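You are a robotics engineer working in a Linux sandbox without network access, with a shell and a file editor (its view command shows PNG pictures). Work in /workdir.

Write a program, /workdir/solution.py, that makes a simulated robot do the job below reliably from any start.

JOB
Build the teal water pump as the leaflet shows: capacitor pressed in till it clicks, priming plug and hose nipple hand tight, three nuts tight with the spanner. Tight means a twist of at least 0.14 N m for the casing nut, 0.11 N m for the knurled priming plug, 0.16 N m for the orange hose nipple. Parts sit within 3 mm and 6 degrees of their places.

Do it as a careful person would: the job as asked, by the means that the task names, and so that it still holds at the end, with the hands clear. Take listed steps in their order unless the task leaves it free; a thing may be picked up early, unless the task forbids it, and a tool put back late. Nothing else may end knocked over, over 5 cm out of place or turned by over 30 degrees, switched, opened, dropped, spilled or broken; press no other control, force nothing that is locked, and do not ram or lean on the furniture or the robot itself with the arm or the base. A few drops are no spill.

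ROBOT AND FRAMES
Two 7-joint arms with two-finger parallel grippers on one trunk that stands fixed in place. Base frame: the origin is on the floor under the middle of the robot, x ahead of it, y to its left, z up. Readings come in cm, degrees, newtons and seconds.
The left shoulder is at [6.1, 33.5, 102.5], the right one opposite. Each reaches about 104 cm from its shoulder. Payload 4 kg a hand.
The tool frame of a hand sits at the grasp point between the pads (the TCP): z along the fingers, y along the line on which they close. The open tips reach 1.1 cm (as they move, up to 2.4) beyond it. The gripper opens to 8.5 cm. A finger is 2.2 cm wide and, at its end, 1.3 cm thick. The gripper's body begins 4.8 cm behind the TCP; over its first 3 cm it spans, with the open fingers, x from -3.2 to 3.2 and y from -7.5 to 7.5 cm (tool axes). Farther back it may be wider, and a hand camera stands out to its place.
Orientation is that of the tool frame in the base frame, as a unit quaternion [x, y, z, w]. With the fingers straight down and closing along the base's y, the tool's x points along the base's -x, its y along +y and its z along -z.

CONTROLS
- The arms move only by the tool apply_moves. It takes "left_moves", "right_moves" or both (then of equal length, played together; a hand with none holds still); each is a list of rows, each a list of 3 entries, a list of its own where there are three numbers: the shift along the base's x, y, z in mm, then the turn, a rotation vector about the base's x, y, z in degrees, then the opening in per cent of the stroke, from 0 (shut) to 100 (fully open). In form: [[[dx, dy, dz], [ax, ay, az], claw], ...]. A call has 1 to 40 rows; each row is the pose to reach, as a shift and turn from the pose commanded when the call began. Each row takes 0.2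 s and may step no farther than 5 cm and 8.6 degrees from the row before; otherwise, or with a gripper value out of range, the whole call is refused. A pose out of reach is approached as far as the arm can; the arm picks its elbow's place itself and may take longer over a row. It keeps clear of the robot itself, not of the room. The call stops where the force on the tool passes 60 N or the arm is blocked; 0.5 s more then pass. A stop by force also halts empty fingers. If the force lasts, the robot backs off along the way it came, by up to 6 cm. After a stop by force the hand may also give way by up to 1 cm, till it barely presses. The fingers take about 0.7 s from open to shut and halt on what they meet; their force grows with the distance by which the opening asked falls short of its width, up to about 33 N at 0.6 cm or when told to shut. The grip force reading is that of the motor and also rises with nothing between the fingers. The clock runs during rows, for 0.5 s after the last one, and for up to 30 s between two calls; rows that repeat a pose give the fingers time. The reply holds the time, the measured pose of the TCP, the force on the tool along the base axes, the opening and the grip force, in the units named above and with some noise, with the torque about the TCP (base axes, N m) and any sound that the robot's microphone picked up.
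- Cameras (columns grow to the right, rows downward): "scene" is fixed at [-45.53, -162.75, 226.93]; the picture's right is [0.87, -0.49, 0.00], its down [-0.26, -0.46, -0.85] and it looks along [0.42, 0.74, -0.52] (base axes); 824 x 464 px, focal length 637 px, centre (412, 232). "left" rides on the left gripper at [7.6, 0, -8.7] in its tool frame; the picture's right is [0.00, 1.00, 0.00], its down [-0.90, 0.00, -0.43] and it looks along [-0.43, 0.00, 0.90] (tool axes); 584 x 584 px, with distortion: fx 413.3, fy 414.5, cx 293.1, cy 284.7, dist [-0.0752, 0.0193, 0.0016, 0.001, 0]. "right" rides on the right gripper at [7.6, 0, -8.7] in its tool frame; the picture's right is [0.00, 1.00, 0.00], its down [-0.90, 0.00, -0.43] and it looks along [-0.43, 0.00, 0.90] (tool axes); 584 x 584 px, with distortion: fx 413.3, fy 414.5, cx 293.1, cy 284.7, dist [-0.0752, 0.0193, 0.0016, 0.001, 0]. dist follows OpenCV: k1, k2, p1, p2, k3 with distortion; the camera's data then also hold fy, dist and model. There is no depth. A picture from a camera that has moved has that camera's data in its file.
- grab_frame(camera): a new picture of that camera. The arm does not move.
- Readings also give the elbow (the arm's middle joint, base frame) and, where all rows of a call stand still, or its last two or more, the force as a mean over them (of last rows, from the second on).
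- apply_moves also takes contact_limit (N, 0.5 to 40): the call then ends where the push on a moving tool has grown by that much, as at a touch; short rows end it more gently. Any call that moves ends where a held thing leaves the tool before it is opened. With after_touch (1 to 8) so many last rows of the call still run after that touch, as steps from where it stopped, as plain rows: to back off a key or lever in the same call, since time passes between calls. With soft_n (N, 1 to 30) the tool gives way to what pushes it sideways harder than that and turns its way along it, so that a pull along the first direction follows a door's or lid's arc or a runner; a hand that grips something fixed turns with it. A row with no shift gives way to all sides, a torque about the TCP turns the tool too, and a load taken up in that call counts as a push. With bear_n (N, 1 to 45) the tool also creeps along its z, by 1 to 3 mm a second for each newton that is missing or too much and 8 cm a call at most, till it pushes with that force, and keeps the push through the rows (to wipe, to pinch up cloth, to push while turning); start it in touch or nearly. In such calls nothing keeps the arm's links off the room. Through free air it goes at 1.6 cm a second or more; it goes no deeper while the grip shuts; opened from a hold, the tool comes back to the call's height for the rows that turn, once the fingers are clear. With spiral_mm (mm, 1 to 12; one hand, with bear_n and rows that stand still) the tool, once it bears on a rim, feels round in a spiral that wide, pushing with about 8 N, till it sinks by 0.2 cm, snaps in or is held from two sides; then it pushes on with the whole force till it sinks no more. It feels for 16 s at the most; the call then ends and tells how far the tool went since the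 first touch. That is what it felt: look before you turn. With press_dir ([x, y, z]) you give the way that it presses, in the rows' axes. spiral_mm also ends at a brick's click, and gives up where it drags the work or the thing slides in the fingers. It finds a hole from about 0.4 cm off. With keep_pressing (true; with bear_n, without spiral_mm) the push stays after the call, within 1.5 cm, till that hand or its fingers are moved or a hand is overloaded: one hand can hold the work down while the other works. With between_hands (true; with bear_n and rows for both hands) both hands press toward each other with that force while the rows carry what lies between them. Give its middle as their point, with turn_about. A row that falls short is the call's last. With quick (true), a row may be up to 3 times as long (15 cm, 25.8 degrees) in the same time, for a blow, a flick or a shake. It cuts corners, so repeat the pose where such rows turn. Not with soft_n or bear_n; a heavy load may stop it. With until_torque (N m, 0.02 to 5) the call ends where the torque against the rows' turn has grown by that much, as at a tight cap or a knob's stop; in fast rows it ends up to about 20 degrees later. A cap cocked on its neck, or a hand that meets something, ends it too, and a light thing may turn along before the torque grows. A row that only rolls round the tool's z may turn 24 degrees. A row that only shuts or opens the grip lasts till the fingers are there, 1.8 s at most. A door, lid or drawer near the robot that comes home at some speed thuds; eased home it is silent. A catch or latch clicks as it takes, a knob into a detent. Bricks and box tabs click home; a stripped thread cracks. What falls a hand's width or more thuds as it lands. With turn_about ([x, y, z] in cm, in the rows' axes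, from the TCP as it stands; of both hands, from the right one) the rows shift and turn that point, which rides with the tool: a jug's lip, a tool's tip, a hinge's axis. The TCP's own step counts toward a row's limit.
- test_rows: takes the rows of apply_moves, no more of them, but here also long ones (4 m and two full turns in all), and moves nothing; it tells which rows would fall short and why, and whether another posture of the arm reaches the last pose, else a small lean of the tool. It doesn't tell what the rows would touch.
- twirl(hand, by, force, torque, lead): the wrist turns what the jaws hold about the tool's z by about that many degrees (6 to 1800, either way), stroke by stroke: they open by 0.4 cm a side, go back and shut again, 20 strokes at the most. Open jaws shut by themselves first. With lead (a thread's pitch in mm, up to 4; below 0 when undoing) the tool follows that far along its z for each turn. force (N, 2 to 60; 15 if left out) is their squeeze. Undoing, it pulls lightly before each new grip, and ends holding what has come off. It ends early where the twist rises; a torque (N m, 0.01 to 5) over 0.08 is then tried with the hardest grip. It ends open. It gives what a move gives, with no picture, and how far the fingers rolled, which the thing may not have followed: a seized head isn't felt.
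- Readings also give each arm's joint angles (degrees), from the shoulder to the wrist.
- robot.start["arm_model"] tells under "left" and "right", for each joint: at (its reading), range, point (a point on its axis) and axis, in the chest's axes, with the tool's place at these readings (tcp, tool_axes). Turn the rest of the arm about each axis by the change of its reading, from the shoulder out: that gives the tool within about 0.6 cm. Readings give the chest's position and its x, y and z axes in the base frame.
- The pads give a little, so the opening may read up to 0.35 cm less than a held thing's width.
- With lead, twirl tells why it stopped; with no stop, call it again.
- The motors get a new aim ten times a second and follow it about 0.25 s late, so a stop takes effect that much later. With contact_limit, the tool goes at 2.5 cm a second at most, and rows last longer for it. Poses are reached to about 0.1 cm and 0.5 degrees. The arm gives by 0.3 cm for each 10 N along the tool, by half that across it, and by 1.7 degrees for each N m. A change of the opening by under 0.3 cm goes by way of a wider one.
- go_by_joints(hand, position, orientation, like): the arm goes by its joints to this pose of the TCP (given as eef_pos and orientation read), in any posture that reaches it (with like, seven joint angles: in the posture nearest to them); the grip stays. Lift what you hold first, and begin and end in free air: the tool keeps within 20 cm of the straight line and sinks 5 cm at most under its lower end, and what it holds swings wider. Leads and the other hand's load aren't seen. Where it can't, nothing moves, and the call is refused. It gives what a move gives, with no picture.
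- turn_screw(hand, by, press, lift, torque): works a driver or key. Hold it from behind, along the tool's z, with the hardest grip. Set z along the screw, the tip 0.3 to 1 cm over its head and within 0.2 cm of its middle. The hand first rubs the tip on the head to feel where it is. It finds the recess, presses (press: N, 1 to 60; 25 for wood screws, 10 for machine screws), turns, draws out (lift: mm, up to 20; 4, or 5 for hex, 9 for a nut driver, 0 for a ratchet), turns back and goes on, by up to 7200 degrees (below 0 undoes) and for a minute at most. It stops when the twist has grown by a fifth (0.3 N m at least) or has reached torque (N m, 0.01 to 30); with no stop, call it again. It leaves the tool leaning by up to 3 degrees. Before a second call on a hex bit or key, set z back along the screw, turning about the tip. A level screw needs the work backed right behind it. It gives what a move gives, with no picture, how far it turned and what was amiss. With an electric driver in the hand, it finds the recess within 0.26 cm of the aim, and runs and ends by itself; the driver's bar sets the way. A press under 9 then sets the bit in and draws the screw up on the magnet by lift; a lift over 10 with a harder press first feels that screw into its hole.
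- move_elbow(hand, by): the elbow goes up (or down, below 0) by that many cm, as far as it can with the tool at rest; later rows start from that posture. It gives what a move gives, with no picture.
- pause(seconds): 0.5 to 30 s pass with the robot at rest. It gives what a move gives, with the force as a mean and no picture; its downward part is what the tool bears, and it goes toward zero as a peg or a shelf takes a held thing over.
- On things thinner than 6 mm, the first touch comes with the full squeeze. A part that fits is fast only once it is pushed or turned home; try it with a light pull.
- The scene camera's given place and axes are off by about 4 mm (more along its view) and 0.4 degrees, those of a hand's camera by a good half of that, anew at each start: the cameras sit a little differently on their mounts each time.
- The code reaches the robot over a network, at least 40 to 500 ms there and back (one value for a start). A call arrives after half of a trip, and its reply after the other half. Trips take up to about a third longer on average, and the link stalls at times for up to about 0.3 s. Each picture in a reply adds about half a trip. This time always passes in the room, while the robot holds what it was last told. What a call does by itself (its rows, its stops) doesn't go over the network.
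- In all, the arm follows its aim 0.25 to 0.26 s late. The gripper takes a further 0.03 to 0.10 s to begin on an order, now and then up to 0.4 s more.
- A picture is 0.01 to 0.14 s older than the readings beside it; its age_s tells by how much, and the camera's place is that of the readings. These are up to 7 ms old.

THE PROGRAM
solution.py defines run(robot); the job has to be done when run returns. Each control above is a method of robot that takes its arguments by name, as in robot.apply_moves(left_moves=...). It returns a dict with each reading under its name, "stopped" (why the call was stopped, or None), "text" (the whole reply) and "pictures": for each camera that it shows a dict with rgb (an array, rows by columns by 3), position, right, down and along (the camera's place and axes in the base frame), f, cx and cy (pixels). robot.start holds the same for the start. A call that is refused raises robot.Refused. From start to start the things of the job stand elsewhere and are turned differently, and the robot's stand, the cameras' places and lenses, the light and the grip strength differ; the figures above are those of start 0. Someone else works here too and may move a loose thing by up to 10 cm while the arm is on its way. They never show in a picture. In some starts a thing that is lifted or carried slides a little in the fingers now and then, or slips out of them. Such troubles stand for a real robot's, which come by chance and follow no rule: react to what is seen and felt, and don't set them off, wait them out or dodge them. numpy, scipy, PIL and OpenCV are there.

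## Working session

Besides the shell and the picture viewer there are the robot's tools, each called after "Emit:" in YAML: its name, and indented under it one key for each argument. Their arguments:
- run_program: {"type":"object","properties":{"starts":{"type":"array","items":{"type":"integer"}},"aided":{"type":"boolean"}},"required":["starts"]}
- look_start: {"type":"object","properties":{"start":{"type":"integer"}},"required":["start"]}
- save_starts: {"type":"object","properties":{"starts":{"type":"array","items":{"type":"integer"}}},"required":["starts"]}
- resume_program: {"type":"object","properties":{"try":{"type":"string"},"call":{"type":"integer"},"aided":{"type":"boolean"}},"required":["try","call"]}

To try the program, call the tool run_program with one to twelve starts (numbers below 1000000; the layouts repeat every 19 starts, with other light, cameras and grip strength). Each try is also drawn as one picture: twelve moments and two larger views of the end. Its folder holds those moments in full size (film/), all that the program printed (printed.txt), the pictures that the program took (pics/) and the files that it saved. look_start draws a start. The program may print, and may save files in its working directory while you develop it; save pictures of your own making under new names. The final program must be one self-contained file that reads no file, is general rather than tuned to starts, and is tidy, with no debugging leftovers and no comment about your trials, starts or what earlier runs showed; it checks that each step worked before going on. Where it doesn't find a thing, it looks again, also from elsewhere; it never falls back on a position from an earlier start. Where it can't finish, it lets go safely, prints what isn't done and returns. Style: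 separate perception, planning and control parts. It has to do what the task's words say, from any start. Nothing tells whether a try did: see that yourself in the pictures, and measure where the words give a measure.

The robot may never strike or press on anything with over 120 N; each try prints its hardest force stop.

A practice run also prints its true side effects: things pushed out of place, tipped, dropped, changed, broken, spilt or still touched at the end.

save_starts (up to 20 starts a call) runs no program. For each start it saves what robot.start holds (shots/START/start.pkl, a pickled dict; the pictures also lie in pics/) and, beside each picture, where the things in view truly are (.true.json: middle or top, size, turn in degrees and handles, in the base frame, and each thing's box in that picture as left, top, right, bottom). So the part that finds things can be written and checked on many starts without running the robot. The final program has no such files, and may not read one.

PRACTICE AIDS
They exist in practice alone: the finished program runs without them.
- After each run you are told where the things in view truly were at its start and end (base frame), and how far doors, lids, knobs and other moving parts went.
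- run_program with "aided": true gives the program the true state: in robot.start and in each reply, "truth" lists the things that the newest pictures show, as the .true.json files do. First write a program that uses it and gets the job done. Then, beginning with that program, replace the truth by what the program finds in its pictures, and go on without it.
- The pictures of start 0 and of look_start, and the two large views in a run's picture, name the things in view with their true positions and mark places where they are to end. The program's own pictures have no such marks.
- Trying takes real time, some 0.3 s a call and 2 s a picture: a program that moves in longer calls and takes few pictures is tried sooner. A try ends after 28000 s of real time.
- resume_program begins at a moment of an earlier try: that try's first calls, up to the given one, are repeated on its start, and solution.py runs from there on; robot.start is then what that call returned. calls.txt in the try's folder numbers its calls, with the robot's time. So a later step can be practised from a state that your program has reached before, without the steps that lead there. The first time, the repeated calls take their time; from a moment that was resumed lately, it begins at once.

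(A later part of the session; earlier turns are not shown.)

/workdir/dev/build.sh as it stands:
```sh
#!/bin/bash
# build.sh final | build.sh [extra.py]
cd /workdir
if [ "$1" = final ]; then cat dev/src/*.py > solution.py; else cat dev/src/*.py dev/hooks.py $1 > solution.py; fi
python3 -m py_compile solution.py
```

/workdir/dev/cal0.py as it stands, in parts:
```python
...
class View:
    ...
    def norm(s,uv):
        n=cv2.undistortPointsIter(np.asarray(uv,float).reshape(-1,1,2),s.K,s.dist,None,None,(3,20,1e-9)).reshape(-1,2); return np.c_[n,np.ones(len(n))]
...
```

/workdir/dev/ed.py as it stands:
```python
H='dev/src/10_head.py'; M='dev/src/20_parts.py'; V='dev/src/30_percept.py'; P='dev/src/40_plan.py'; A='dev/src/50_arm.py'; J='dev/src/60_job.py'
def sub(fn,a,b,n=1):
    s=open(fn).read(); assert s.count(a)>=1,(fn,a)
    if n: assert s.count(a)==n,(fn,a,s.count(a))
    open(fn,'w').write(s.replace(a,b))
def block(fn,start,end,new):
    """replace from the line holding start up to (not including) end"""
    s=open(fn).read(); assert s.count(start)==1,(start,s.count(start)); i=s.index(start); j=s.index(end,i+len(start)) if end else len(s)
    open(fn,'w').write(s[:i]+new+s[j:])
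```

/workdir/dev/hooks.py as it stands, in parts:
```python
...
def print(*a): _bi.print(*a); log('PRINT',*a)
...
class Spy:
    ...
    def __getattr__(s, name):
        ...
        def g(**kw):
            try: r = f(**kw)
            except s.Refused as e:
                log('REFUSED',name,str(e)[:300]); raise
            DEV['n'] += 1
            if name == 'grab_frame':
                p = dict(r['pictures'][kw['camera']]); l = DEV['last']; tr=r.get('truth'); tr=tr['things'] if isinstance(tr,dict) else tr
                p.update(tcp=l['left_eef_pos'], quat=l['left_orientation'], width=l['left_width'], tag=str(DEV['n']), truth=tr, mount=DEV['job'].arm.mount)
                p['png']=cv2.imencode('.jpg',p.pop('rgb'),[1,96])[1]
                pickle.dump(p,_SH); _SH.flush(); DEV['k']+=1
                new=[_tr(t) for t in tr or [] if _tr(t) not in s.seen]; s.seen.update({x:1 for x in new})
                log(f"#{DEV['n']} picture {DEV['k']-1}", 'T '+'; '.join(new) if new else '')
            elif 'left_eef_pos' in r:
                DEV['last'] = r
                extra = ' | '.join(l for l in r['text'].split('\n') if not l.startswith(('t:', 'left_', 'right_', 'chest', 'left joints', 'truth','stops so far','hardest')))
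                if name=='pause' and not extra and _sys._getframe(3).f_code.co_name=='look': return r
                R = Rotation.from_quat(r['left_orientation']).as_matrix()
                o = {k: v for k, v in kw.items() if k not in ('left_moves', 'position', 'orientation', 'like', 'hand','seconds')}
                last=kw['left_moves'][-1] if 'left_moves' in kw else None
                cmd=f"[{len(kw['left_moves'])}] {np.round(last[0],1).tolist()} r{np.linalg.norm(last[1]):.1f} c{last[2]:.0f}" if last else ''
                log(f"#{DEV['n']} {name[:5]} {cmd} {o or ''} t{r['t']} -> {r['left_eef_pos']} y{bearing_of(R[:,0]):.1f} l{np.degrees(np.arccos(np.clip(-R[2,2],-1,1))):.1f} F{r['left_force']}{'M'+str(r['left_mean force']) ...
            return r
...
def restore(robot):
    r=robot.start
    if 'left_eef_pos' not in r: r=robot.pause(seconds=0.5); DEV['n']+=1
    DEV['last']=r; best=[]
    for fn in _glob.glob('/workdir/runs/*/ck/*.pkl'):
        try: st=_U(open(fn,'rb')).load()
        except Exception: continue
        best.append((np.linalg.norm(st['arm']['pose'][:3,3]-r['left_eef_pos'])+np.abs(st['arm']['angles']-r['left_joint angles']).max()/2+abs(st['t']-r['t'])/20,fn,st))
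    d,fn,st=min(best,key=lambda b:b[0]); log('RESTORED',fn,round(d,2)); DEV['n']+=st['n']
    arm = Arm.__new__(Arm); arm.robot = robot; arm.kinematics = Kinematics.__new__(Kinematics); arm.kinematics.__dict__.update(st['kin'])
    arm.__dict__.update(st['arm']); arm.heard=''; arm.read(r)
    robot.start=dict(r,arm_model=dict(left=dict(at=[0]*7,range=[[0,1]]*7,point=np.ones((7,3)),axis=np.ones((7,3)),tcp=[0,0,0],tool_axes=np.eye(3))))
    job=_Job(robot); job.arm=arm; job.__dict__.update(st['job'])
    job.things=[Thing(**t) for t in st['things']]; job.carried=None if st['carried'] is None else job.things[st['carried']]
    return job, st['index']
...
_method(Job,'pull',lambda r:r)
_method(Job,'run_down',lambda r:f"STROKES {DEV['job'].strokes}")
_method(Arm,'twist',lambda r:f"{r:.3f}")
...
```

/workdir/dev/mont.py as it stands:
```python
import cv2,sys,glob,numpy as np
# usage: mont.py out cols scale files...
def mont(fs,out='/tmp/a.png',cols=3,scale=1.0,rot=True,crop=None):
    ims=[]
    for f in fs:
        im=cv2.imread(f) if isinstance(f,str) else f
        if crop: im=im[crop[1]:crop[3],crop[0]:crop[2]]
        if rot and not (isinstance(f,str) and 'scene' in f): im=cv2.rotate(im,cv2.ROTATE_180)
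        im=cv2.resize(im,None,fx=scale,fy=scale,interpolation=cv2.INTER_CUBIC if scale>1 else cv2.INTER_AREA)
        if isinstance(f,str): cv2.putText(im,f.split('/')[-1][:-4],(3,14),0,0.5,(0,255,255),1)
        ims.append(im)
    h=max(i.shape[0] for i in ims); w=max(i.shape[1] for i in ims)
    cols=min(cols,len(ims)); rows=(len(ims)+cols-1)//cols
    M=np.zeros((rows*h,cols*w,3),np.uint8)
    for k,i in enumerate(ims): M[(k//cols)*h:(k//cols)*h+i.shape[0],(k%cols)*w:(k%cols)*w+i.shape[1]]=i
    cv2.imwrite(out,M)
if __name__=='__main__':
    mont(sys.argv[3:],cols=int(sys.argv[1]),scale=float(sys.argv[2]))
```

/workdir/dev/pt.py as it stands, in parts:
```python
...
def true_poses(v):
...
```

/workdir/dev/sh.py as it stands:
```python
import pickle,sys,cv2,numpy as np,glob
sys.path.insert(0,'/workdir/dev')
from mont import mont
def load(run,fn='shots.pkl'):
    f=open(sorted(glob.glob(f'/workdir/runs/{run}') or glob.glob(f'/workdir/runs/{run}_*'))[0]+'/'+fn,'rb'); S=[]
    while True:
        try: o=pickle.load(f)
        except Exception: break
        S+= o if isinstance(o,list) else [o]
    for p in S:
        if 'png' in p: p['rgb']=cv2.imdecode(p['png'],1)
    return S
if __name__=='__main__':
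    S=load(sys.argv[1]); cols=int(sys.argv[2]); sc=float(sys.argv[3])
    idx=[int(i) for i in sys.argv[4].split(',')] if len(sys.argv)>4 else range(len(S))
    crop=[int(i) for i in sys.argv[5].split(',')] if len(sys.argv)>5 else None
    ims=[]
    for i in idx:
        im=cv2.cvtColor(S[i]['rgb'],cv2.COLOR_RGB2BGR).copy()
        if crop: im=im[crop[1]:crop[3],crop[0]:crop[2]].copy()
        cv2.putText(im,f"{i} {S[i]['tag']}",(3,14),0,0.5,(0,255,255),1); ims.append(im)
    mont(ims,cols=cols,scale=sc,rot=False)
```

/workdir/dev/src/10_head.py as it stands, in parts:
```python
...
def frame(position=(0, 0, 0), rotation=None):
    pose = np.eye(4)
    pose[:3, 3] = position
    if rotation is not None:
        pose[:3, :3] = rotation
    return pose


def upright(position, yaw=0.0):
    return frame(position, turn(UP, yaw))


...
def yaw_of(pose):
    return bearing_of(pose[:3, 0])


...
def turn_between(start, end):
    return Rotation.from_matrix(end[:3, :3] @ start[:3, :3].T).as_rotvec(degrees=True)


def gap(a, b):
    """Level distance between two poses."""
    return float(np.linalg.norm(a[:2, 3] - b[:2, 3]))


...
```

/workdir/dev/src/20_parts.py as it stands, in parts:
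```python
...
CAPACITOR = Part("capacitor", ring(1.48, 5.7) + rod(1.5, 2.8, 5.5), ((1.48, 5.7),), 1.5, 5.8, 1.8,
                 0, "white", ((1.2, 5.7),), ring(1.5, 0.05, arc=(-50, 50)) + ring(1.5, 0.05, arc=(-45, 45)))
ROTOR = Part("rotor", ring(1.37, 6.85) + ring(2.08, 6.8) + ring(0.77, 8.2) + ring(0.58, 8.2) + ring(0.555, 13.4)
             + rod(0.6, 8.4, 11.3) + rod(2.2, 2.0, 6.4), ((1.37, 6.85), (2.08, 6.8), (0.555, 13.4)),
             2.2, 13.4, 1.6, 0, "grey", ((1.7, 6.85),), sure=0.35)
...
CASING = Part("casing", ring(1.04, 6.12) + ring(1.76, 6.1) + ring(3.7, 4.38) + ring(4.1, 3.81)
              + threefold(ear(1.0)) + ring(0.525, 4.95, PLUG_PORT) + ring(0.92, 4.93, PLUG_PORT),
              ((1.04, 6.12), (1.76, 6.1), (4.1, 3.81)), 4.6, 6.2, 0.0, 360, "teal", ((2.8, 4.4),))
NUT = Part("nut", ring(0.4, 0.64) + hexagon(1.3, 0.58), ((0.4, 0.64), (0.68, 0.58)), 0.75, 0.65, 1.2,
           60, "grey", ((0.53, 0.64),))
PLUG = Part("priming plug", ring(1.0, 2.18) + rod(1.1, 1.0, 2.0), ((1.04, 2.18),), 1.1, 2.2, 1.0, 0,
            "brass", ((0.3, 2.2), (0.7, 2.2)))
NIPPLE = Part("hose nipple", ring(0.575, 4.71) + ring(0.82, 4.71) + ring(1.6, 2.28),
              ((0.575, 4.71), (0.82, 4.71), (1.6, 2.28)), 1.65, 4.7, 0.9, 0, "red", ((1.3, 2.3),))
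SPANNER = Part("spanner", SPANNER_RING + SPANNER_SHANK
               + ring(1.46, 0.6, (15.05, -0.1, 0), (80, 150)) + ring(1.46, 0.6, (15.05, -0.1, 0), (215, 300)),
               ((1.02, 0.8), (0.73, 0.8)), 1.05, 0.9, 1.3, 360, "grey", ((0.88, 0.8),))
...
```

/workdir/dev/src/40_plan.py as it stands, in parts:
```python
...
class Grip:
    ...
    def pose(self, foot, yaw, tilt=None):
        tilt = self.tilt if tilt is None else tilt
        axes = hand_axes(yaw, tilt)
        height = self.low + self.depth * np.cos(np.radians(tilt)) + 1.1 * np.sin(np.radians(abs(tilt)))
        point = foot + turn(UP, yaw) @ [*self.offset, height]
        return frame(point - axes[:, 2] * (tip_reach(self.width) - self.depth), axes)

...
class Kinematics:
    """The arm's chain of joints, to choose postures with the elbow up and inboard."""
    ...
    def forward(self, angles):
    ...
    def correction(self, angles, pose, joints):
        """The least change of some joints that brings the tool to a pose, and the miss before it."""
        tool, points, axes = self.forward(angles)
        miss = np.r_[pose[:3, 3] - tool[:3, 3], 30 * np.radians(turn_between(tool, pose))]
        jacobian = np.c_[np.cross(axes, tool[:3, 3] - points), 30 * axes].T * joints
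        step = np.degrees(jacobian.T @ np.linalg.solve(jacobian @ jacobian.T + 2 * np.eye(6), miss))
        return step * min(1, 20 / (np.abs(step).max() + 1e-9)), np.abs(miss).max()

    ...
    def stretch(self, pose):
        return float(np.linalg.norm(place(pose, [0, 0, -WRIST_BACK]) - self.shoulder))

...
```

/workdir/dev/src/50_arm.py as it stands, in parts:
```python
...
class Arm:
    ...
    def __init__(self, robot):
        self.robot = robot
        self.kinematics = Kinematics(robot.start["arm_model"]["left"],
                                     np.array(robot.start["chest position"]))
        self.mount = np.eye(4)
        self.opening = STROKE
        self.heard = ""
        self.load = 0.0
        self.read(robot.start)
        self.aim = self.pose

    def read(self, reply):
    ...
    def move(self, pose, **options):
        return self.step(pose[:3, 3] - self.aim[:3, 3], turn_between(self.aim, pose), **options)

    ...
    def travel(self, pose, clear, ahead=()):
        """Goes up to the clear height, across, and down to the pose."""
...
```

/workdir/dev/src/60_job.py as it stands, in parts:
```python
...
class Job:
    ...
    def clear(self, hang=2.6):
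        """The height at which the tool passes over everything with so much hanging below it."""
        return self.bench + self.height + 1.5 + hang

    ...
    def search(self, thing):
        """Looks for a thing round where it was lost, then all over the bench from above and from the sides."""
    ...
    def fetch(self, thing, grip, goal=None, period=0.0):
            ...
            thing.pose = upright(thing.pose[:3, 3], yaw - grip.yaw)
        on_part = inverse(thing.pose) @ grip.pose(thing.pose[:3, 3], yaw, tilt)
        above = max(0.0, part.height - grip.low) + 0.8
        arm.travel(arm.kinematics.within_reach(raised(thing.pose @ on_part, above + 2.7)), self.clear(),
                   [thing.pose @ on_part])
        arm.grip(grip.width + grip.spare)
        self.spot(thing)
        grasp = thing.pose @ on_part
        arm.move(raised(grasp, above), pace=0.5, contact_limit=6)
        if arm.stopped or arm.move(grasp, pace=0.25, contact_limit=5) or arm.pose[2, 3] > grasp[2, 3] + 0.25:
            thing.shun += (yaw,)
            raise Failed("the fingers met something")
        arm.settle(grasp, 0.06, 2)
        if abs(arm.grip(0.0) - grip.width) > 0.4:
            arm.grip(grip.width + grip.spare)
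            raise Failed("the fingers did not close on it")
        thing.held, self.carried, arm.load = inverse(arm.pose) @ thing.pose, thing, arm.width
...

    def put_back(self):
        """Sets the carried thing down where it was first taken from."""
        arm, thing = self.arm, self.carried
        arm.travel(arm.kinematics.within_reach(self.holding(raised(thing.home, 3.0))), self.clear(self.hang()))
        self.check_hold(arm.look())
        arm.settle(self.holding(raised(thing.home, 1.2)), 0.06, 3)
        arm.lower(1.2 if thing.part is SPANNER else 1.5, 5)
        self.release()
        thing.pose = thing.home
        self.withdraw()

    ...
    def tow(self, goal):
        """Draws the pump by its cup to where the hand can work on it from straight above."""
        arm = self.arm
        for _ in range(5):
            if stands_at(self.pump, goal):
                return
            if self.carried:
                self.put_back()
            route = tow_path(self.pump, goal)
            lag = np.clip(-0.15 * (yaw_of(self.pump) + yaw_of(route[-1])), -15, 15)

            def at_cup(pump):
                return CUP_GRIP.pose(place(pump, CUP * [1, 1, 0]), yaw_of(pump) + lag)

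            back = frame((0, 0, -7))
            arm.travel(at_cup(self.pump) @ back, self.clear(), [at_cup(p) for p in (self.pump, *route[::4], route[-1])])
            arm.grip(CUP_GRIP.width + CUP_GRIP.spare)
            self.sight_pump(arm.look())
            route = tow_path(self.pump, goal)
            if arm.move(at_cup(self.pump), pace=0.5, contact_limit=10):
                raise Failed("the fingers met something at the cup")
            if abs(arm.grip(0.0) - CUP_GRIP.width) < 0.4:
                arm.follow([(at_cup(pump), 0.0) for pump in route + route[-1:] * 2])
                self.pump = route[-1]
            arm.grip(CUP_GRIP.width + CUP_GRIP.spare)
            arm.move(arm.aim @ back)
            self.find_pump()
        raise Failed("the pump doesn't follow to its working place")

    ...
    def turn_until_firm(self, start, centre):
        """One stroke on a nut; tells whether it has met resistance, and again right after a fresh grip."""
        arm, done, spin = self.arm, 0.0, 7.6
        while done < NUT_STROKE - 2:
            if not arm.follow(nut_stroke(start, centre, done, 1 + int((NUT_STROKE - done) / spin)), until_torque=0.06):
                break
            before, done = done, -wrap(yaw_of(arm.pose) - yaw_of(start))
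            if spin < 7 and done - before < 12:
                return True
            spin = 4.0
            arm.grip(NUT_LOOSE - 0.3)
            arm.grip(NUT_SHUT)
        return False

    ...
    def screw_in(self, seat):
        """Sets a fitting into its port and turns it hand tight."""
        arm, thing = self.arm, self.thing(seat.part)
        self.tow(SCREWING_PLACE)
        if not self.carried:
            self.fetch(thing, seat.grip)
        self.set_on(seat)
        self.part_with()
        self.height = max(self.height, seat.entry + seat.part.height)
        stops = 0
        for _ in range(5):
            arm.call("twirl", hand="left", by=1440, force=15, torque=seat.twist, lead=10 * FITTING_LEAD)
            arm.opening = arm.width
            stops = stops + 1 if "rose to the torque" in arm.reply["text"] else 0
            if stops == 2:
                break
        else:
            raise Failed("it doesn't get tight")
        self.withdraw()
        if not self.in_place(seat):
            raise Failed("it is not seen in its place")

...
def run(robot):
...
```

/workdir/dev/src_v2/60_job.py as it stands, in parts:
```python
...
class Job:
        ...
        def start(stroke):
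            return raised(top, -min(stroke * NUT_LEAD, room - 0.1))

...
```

```bash
cd /workdir; cat > dev/mock.py <<'EOF'
# kinematic mock: checks code paths, reach and elbow on all layouts.  python3 dev/mock.py 0 1 2
import sys,json,pickle,glob,types
exec(open('/workdir/dev/pt.py').read())
def stack_locals(name):
    f=sys._getframe()
    while f:
        if f.f_code.co_name==name: return f.f_locals
        f=f.f_back
class Mock:
    class Refused(Exception): pass
    def __init__(s,k):
        s.start=pickle.load(open(f'/workdir/shots/{k}/start.pkl','rb')); st=s.start
        s.kin=Kinematics(st['arm_model']['left'],np.array(st['chest position']))
        s.q=np.array(st['left_joint angles']); s.pose=frame(st['left_eef_pos'],Rotation.from_quat(st['left_orientation']).as_matrix()); s.w=8.5; s.n=0; s.rows=0; s.elbow=0; s.stretch=(0,''); s.tw=0; s.wrist=0
        seen={}
        for fn in glob.glob(f'/workdir/shots/{k}/pics/*.true.json'):
            for t in json.load(open(fn))['things']: seen[(t['name'],tuple(t['centre']))]=t
        s.world=true_poses(types.SimpleNamespace(truth=list(seen.values())))
    def reply(s,stopped=None,text=''):
        s.n+=1
        return {'left_eef_pos':s.pose[:3,3].copy(),'left_orientation':Rotation.from_matrix(s.pose[:3,:3]).as_quat(),'left_width':s.w,'left_joint angles':s.q,'left_force':[0,0,0],'left_wrist_torque':[0,0,s.tw],'stopped':stopped,'text':text+' snap'}
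    def goto(s,p):
        for _ in range(4): s.q=s.q+s.kin.correction(s.q,p,1)[0]
        s.pose=p; pts=s.kin.forward(s.q)[1]; s.elbow=max(s.elbow,pts[3,1]); s.wrist=max(s.wrist,pts[5,1]); s.stretch=max(s.stretch,(round(s.kin.stretch(p),1),LABEL[0]))
        if (s.q<s.kin.range[:,0]).any() or (s.q>s.kin.range[:,1]).any(): print('JOINT LIMIT',LABEL[0],np.round(s.q))
    def go_by_joints(s,hand,position,orientation,like=None):
        if hand=='left': s.q=np.array(like); s.goto(frame(position,Rotation.from_quat(orientation).as_matrix()))
        return s.reply()
    def pause(s,seconds): return s.reply()
    def grab_frame(s,camera): return {'pictures':{'left':None}}
    def twirl(s,**k): return s.reply('the twist rose to the torque','rose to the torque')
    def apply_moves(s,left_moves,**k):
        assert 1<=len(left_moves)<=40,len(left_moves); base=s.pose; prev=base; g=3 if k.get('quick') else 1; s.rows+=len(left_moves)
        so=stack_locals('set_on'); job=JOB[0]
        for d,r,c in left_moves:
            p=frame(base[:3,3]+np.array(d)/10,Rotation.from_rotvec(r,degrees=True).as_matrix()@base[:3,:3])
            assert np.linalg.norm((p-prev)[:3,3])<=5*g and np.linalg.norm(turn_between(prev,p))<=8.6*g,(LABEL,np.linalg.norm(turn_between(prev,p)))
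            if so and 'depth' in so and 'contact_limit' in k and (p@job.carried.held)[2,3]-74<so['depth']: return s.reply("force changed; row's line")
            prev=p; s.goto(p); w=c*0.085; f=stack_locals('fetch')
            floor=job.arm.load or (1.3 if stack_locals('run_down') else 3.68 if stack_locals('tow') and not stack_locals('put_back') else f['grip'].width if f else 0)
            s.w=max(w,floor)
        if k.get('until_torque') and job.strokes>=35: s.goto(base); return s.reply('torque')
        pl=stack_locals('pull'); s.tw=0
        if pl and (pl['total']>20 or len(job.spanner_turns)>2): s.tw=0.3
        return s.reply()
class View:
    def __init__(s,p,tool,w,m): s.tool=tool
    def correct(s,m): pass
def calibrate(v): return np.eye(4)
def detect(views,part,foot,area,taken=(),**k):
    job=JOB[0]
    if part.name in('pump','housing') and job.pump is not None: return [(job.pump,0.8)]
    return [(p,0.8) for q,p in job.arm.robot.world if q is part and area[0]<p[0,3]<area[1] and area[2]<p[1,3]<area[3] and all(gap(p,o)>r for o,r in taken)]
def refine(v,o,p,*a): return p,0.8
def in_hand(v,part,h): return h,0.8
def past(v,*a): return v
def best_yaw(v,o,p,*a): return p
def with_flat_found(v,p): return p
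def shaft_flat(v,p): return 9.0
def sight_ring(v,sp,stud):
    job=JOB[0]; key=(len(job.spanner_turns),)
    if key not in CORNER: CORNER[key]=np.random.uniform(0,60)
    return sp,stud,CORNER[key]
JOB=[None]; LABEL=['']; CORNER={}
_Job=Job
class Job(_Job):
    def __init__(s,r): super().__init__(r); JOB[0]=s
    def attempt(s,label,*a,**k): LABEL[0]=label; return super().attempt(label,*a,**k)
    def pull(s,c,last):
        r=super().pull(c,last); CORNER[(len(s.spanner_turns),)]=yaw_of(s.arm.aim@s.carried.held); return r
for k in sys.argv[1:]:
    m=Mock(k); CORNER.clear(); t=time.time(); print('start',k,len(m.world),end=': '); run(m); print('   calls',m.n,'rows',m.rows,'elbow',round(m.elbow,1),'wrist',round(m.wrist,1),'stretch',m.stretch,JOB[0].spanner_turns,'cpu',round(time.time()-t),flush=True)
EOF
python3 dev/mock.py 0 1
```

```text
start 0 15: The pump is built.
   calls 587 rows 3113 elbow 38.1 wrist 57.8 stretch (72.2, 'tightening the nuts') [24.0, 24.0, 24.0, 3.0, 3.0] cpu 27
start 1 14: tightening the nuts: the spanner is not to be found
tightening the nuts: the spanner is not to be found
tightening the nuts: the spanner is not to be found
tightening the nuts: the spanner is not to be found
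tightening the nuts: the spanner is not to be found
tightening the nuts: the spanner is not to be found
tightening the nuts: the spanner is not to be found
Not done: tightening the nuts; putting the spanner back; screwing in the priming plug; screwing in the hose nipple
   calls 564 rows 2589 elbow 36.3 wrist 57.8 stretch (72.3, 'fitting the casing') [] cpu 17
```

```bash
cd /workdir; python3 - <<'EOF'
s=open('dev/mock.py').read()
s=s.replace("    def reply(s","        have=[q for q,p in s.world]\n        for q,p in ((SPANNER,upright((52,15.7,75.3),-85)),(CAPACITOR,upright((69,4,75.8))),(NIPPLE,upright((70,11,74.9))),(PLUG,upright((70,17,75))),(CASING,upright((82,14,74))),(ROTOR,upright((80,56,75.6)))):\n            if q not in have: s.world.append((q,p))\n        s.world+=[(NUT,upright((62,y,75.2))) for y in (10,14.5,19)[:3-have.count(NUT)]]\n    def reply(s")
s=s.replace("s.wrist=max(s.wrist,pts[5,1])","s.wrist=max(s.wrist,(round(pts[5,1],1),LABEL[0]) if s.n>26 else (0,''))").replace("s.wrist=0","s.wrist=(0,'')").replace("round(m.wrist,1)","m.wrist")
open('dev/mock.py','w').write(s)
EOF
(python3 dev/mock.py 1 2 3 4 5 6 7 8 9 > /tmp/o1 2>&1 & python3 dev/mock.py 10 11 12 13 14 15 16 17 18 > /tmp/o2 2>&1; wait); cat /tmp/o1 /tmp/o2 | sed 's/np.float64//g'
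```

```text
start 1 15: The pump is built.
   calls 590 rows 3124 elbow 36.3 wrist ((57.8), 'fitting the casing') stretch (72.3, 'fitting the casing') [24.0, 24.0, 24.0, 3.0, 3.0] cpu 20
start 2 15: running down nut 3: it was not where it had been
The pump is built.
   calls 596 rows 3169 elbow 36.4 wrist ((57.8), 'fitting the casing') stretch (72.3, 'running down nut 3') [24.0, 24.0, 24.0, 3.0, 3.0] cpu 21
start 3 15: The pump is built.
   calls 587 rows 3121 elbow 36.6 wrist ((57.8), 'fitting the casing') stretch (72.3, 'running down nut 3') [24.0, 24.0, 24.0, 3.0, 3.0] cpu 23
start 4 15: The pump is built.
   calls 587 rows 3126 elbow 36.6 wrist ((57.8), 'fitting the casing') stretch (72.3, 'fitting the casing') [24.0, 24.0, 24.0, 3.0, 3.0] cpu 24
start 5 15: The pump is built.
   calls 605 rows 3191 elbow 36.6 wrist ((57.8), 'fitting the casing') stretch (72.3, 'running down nut 3') [24.0, 24.0, 42.0, 3.0, 3.0] cpu 23
start 6 15: The pump is built.
   calls 590 rows 3118 elbow 36.6 wrist ((57.8), 'fitting the casing') stretch (72.3, 'screwing in the hose nipple') [24.0, 24.0, 24.0, 3.0, 3.0] cpu 25
start 7 15: The pump is built.
   calls 607 rows 3193 elbow 37.6 wrist ((57.8), 'fitting the casing') stretch (72.3, 'tightening the nuts') [24.0, 24.0, 39.0, 3.0, 3.0] cpu 27
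start 8 15: The pump is built.
   calls 625 rows 3272 elbow 37.7 wrist ((57.8), 'fitting the casing') stretch (72.2, 'tightening the nuts') [36.0, 24.0, 45.0, 3.0, 3.0] cpu 27
start 9 15: The pump is built.
   calls 609 rows 3199 elbow 36.6 wrist ((57.9), 'fitting the casing') stretch (72.3, 'running down nut 3') [45.0, 24.0, 24.0, 3.0, 3.0] cpu 19
start 10 15: The pump is built.
   calls 609 rows 3200 elbow 36.4 wrist ((57.8), 'fitting the casing') stretch (72.3, 'fitting the end shield') [45.0, 24.0, 24.0, 3.0, 3.0] cpu 21
start 11 15: The pump is built.
   calls 590 rows 3121 elbow 38.9 wrist ((57.8), 'fitting the casing') stretch (72.2, 'fitting the rotor') [24.0, 24.0, 24.0, 3.0, 3.0] cpu 22
start 12 15: The pump is built.
   calls 590 rows 3126 elbow 36.5 wrist ((57.8), 'fitting the casing') stretch (72.3, 'running down nut 3') [24.0, 24.0, 24.0, 3.0, 3.0] cpu 24
start 13 15: The pump is built.
   calls 590 rows 3122 elbow 36.9 wrist ((57.8), 'fitting the casing') stretch (72.3, 'screwing in the hose nipple') [24.0, 24.0, 24.0, 3.0, 3.0] cpu 30
start 14 15: The pump is built.
   calls 609 rows 3199 elbow 36.9 wrist ((57.8), 'fitting the casing') stretch (72.3, 'fitting the end shield') [45.0, 24.0, 24.0, 3.0, 3.0] cpu 24
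start 15 15: The pump is built.
   calls 590 rows 3121 elbow 36.6 wrist ((57.8), 'fitting the casing') stretch (72.1, 'running down nut 3') [24.0, 24.0, 24.0, 3.0, 3.0] cpu 26
start 16 15: The pump is built.
   calls 590 rows 3123 elbow 36.6 wrist ((57.8), 'fitting the casing') stretch (72.3, 'screwing in the hose nipple') [24.0, 24.0, 24.0, 3.0, 3.0] cpu 25
start 17 15: The pump is built.
   calls 590 rows 3123 elbow 38.1 wrist ((57.8), 'fitting the casing') stretch (72.3, 'tightening the nuts') [24.0, 24.0, 24.0, 3.0, 3.0] cpu 23
start 18 15: The pump is built.
   calls 606 rows 3184 elbow 36.6 wrist ((57.8), 'fitting the casing') stretch (72.3, 'running down nut 3') [36.0, 24.0, 24.0, 3.0, 3.0] cpu 18
```

```bash
cd /workdir; python3 - <<'EOF'
import re,numpy as np,glob
for fn in sorted(glob.glob('runs/025_*/log.txt')):
    best=[];step=''
    for l in open(fn):
        if l.startswith('STEP'): step=l.split(' call')[0]
        m=re.search(r'-> \[(.*?)\] y(\S+) l(\S+) F(\[.*?\])',l)
        if m:
            p=eval(m[1]); y=np.radians(float(m[2])); t=np.radians(float(m[3]))
            best.append((round(p[1]-31*np.sin(t)*np.sin(y),1),round(p[0]-31*np.sin(t)*np.cos(y),1),round(p[2]+31*np.cos(t),1),step,l.split()[0],m[4]))
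    print(fn,sorted(best)[-1], max(b for b in best if 'finding' not in b[3]))
EOF
sed -i 's/^        if (s.q<s.kin.range/        if pts[5,1]>54.5 and "-v" in sys.argv: print(LABEL[0],[f.function for f in __import__("inspect").stack()[3:8]],fmt(p),np.round(pts[5],1))\n        if (s.q<s.kin.range/; s/^for k in sys.argv\[1:\]:/for k in [a for a in sys.argv[1:] if a!="-v"]:/' dev/mock.py; python3 dev/mock.py 1 -v | awk 'NR%3==1' | cut -c1-200
```

```text
runs/025_start1/log.txt (np.float64(57.5), np.float64(54.9), np.float64(114.0), 'STEP 8 fitting the casing', '#373', '[0.2,0.0,0.2]') (np.float64(57.5), np.float64(54.9), np.float64(114.0), 'STEP 8 fitting the casing', '#373', '[0.2,0.0,0.2]')
runs/025_start10/log.txt (np.float64(57.5), np.float64(54.9), np.float64(121.9), 'STEP 8 fitting the casing', '#378', '[1.7,0.3,0.3]') (np.float64(57.5), np.float64(54.9), np.float64(121.9), 'STEP 8 fitting the casing', '#378', '[1.7,0.3,0.3]')
runs/025_start11/log.txt (np.float64(44.0), np.float64(54.1), np.float64(127.0), 'STEP 2 fitting the rotor', '#80', '[0.1,-0.4,0.3]') (np.float64(44.0), np.float64(54.1), np.float64(127.0), 'STEP 2 fitting the rotor', '#80', '[0.1,-0.4,0.3]')
runs/025_start12/log.txt (np.float64(57.3), np.float64(55.0), np.float64(114.0), 'STEP 8 fitting the casing', '#347', '[0.0,0.2,0.1]') (np.float64(57.3), np.float64(55.0), np.float64(114.0), 'STEP 8 fitting the casing', '#347', '[0.0,0.2,0.1]')
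runs/025_start13/log.txt (np.float64(50.5), np.float64(54.8), np.float64(109.0), 'STEP 5 fitting the gasket', '#177', '[0.8,0.5,0.1]') (np.float64(50.5), np.float64(54.8), np.float64(109.0), 'STEP 5 fitting the gasket', '#177', '[0.8,0.5,0.1]')
runs/025_start2/log.txt (np.float64(56.9), np.float64(54.1), np.float64(121.9), 'STEP 8 fitting the casing', '#311', '[0.5,0.8,0.9]') (np.float64(56.9), np.float64(54.1), np.float64(121.9), 'STEP 8 fitting the casing', '#311', '[0.5,0.8,0.9]')
runs/025_start5/log.txt (np.float64(56.8), np.float64(54.1), np.float64(122.0), 'STEP 8 fitting the casing', '#297', '[0.2,0.4,-0.9]') (np.float64(56.8), np.float64(54.1), np.float64(122.0), 'STEP 8 fitting the casing', '#297', '[0.2,0.4,-0.9]')
runs/025_start6/log.txt (np.float64(46.6), np.float64(38.0), np.float64(143.7), 'STEP 0 finding the parts', '#1', '[0.2,0.0,-0.4]') (np.float64(31.8), np.float64(36.6), np.float64(111.0), 'STEP 1 fitting the capacitor', '#27', '[0.3,-1.1,1.1]')
runs/025_start8/log.txt (np.float64(44.0), np.float64(54.1), np.float64(127.0), 'STEP 0 finding the parts', '#5', '[0.5,0.4,1.0]') (np.float64(32.3), np.float64(51.6), np.float64(120.5), 'STEP 1 fitting the capacitor', '#28', '[-0.1,-0.6,-0.1]')
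runs/025_start9/log.txt (np.float64(56.8), np.float64(54.8), np.float64(121.9), 'STEP 8 fitting the casing', '#296', '[0.1,0.3,0.7]') (np.float64(56.8), np.float64(54.8), np.float64(121.9), 'STEP 8 fitting the casing', '#296', '[0.1,0.3,0.7]')
start 1 15: fitting the casing ['play', 'follow', 'tow', 'stack', 'attempt'] (66.38,43.53,80.45) yaw -49.2 lean 152.0 [ 56.9  54.5 107.8]
fitting the casing ['play', 'follow', 'tow', 'stack', 'attempt'] (66.40,43.97,80.45) yaw -51.1 lean 152.0 [ 57.3  55.3 107.8]
fitting the casing ['play', 'step', 'move', 'tow', 'stack'] (65.71,44.82,82.51) yaw -51.1 lean 152.0 [ 56.6  56.1 109.8]
fitting the casing ['play', 'step', 'move', 'travel', 'find_pump'] (64.34,46.52,89.25) yaw -51.1 lean 152.0 [ 55.2  57.8 116.6]
The pump is built.
```

```bash
cd /workdir; python3 - <<'EOF'
exec(open('dev/ed.py').read())
sub(J,'''            arm.move(arm.aim @ back)
''','')
sub(J,'''            back = frame((0, 0, -7))
            arm.travel(at_cup(self.pump) @ back, self.clear(), [at_cup(p) for p in (self.pump, *route[::4], route[-1])])
''','''            ahead = [at_cup(pump) for pump in (self.pump, *route[::4], route[-1])]
            arm.travel(ahead[0] @ frame((0, 0, -7)), self.clear(), ahead)
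''')
EOF
python3 dev/mock.py 1
dev/build.sh
```

```text
start 1 15: The pump is built.
   calls 606 rows 3202 elbow 36.3 wrist (np.float64(55.3), 'fitting the casing') stretch (72.3, 'fitting the casing') [45.0, 24.0, 24.0, 3.0, 3.0] cpu 17
```

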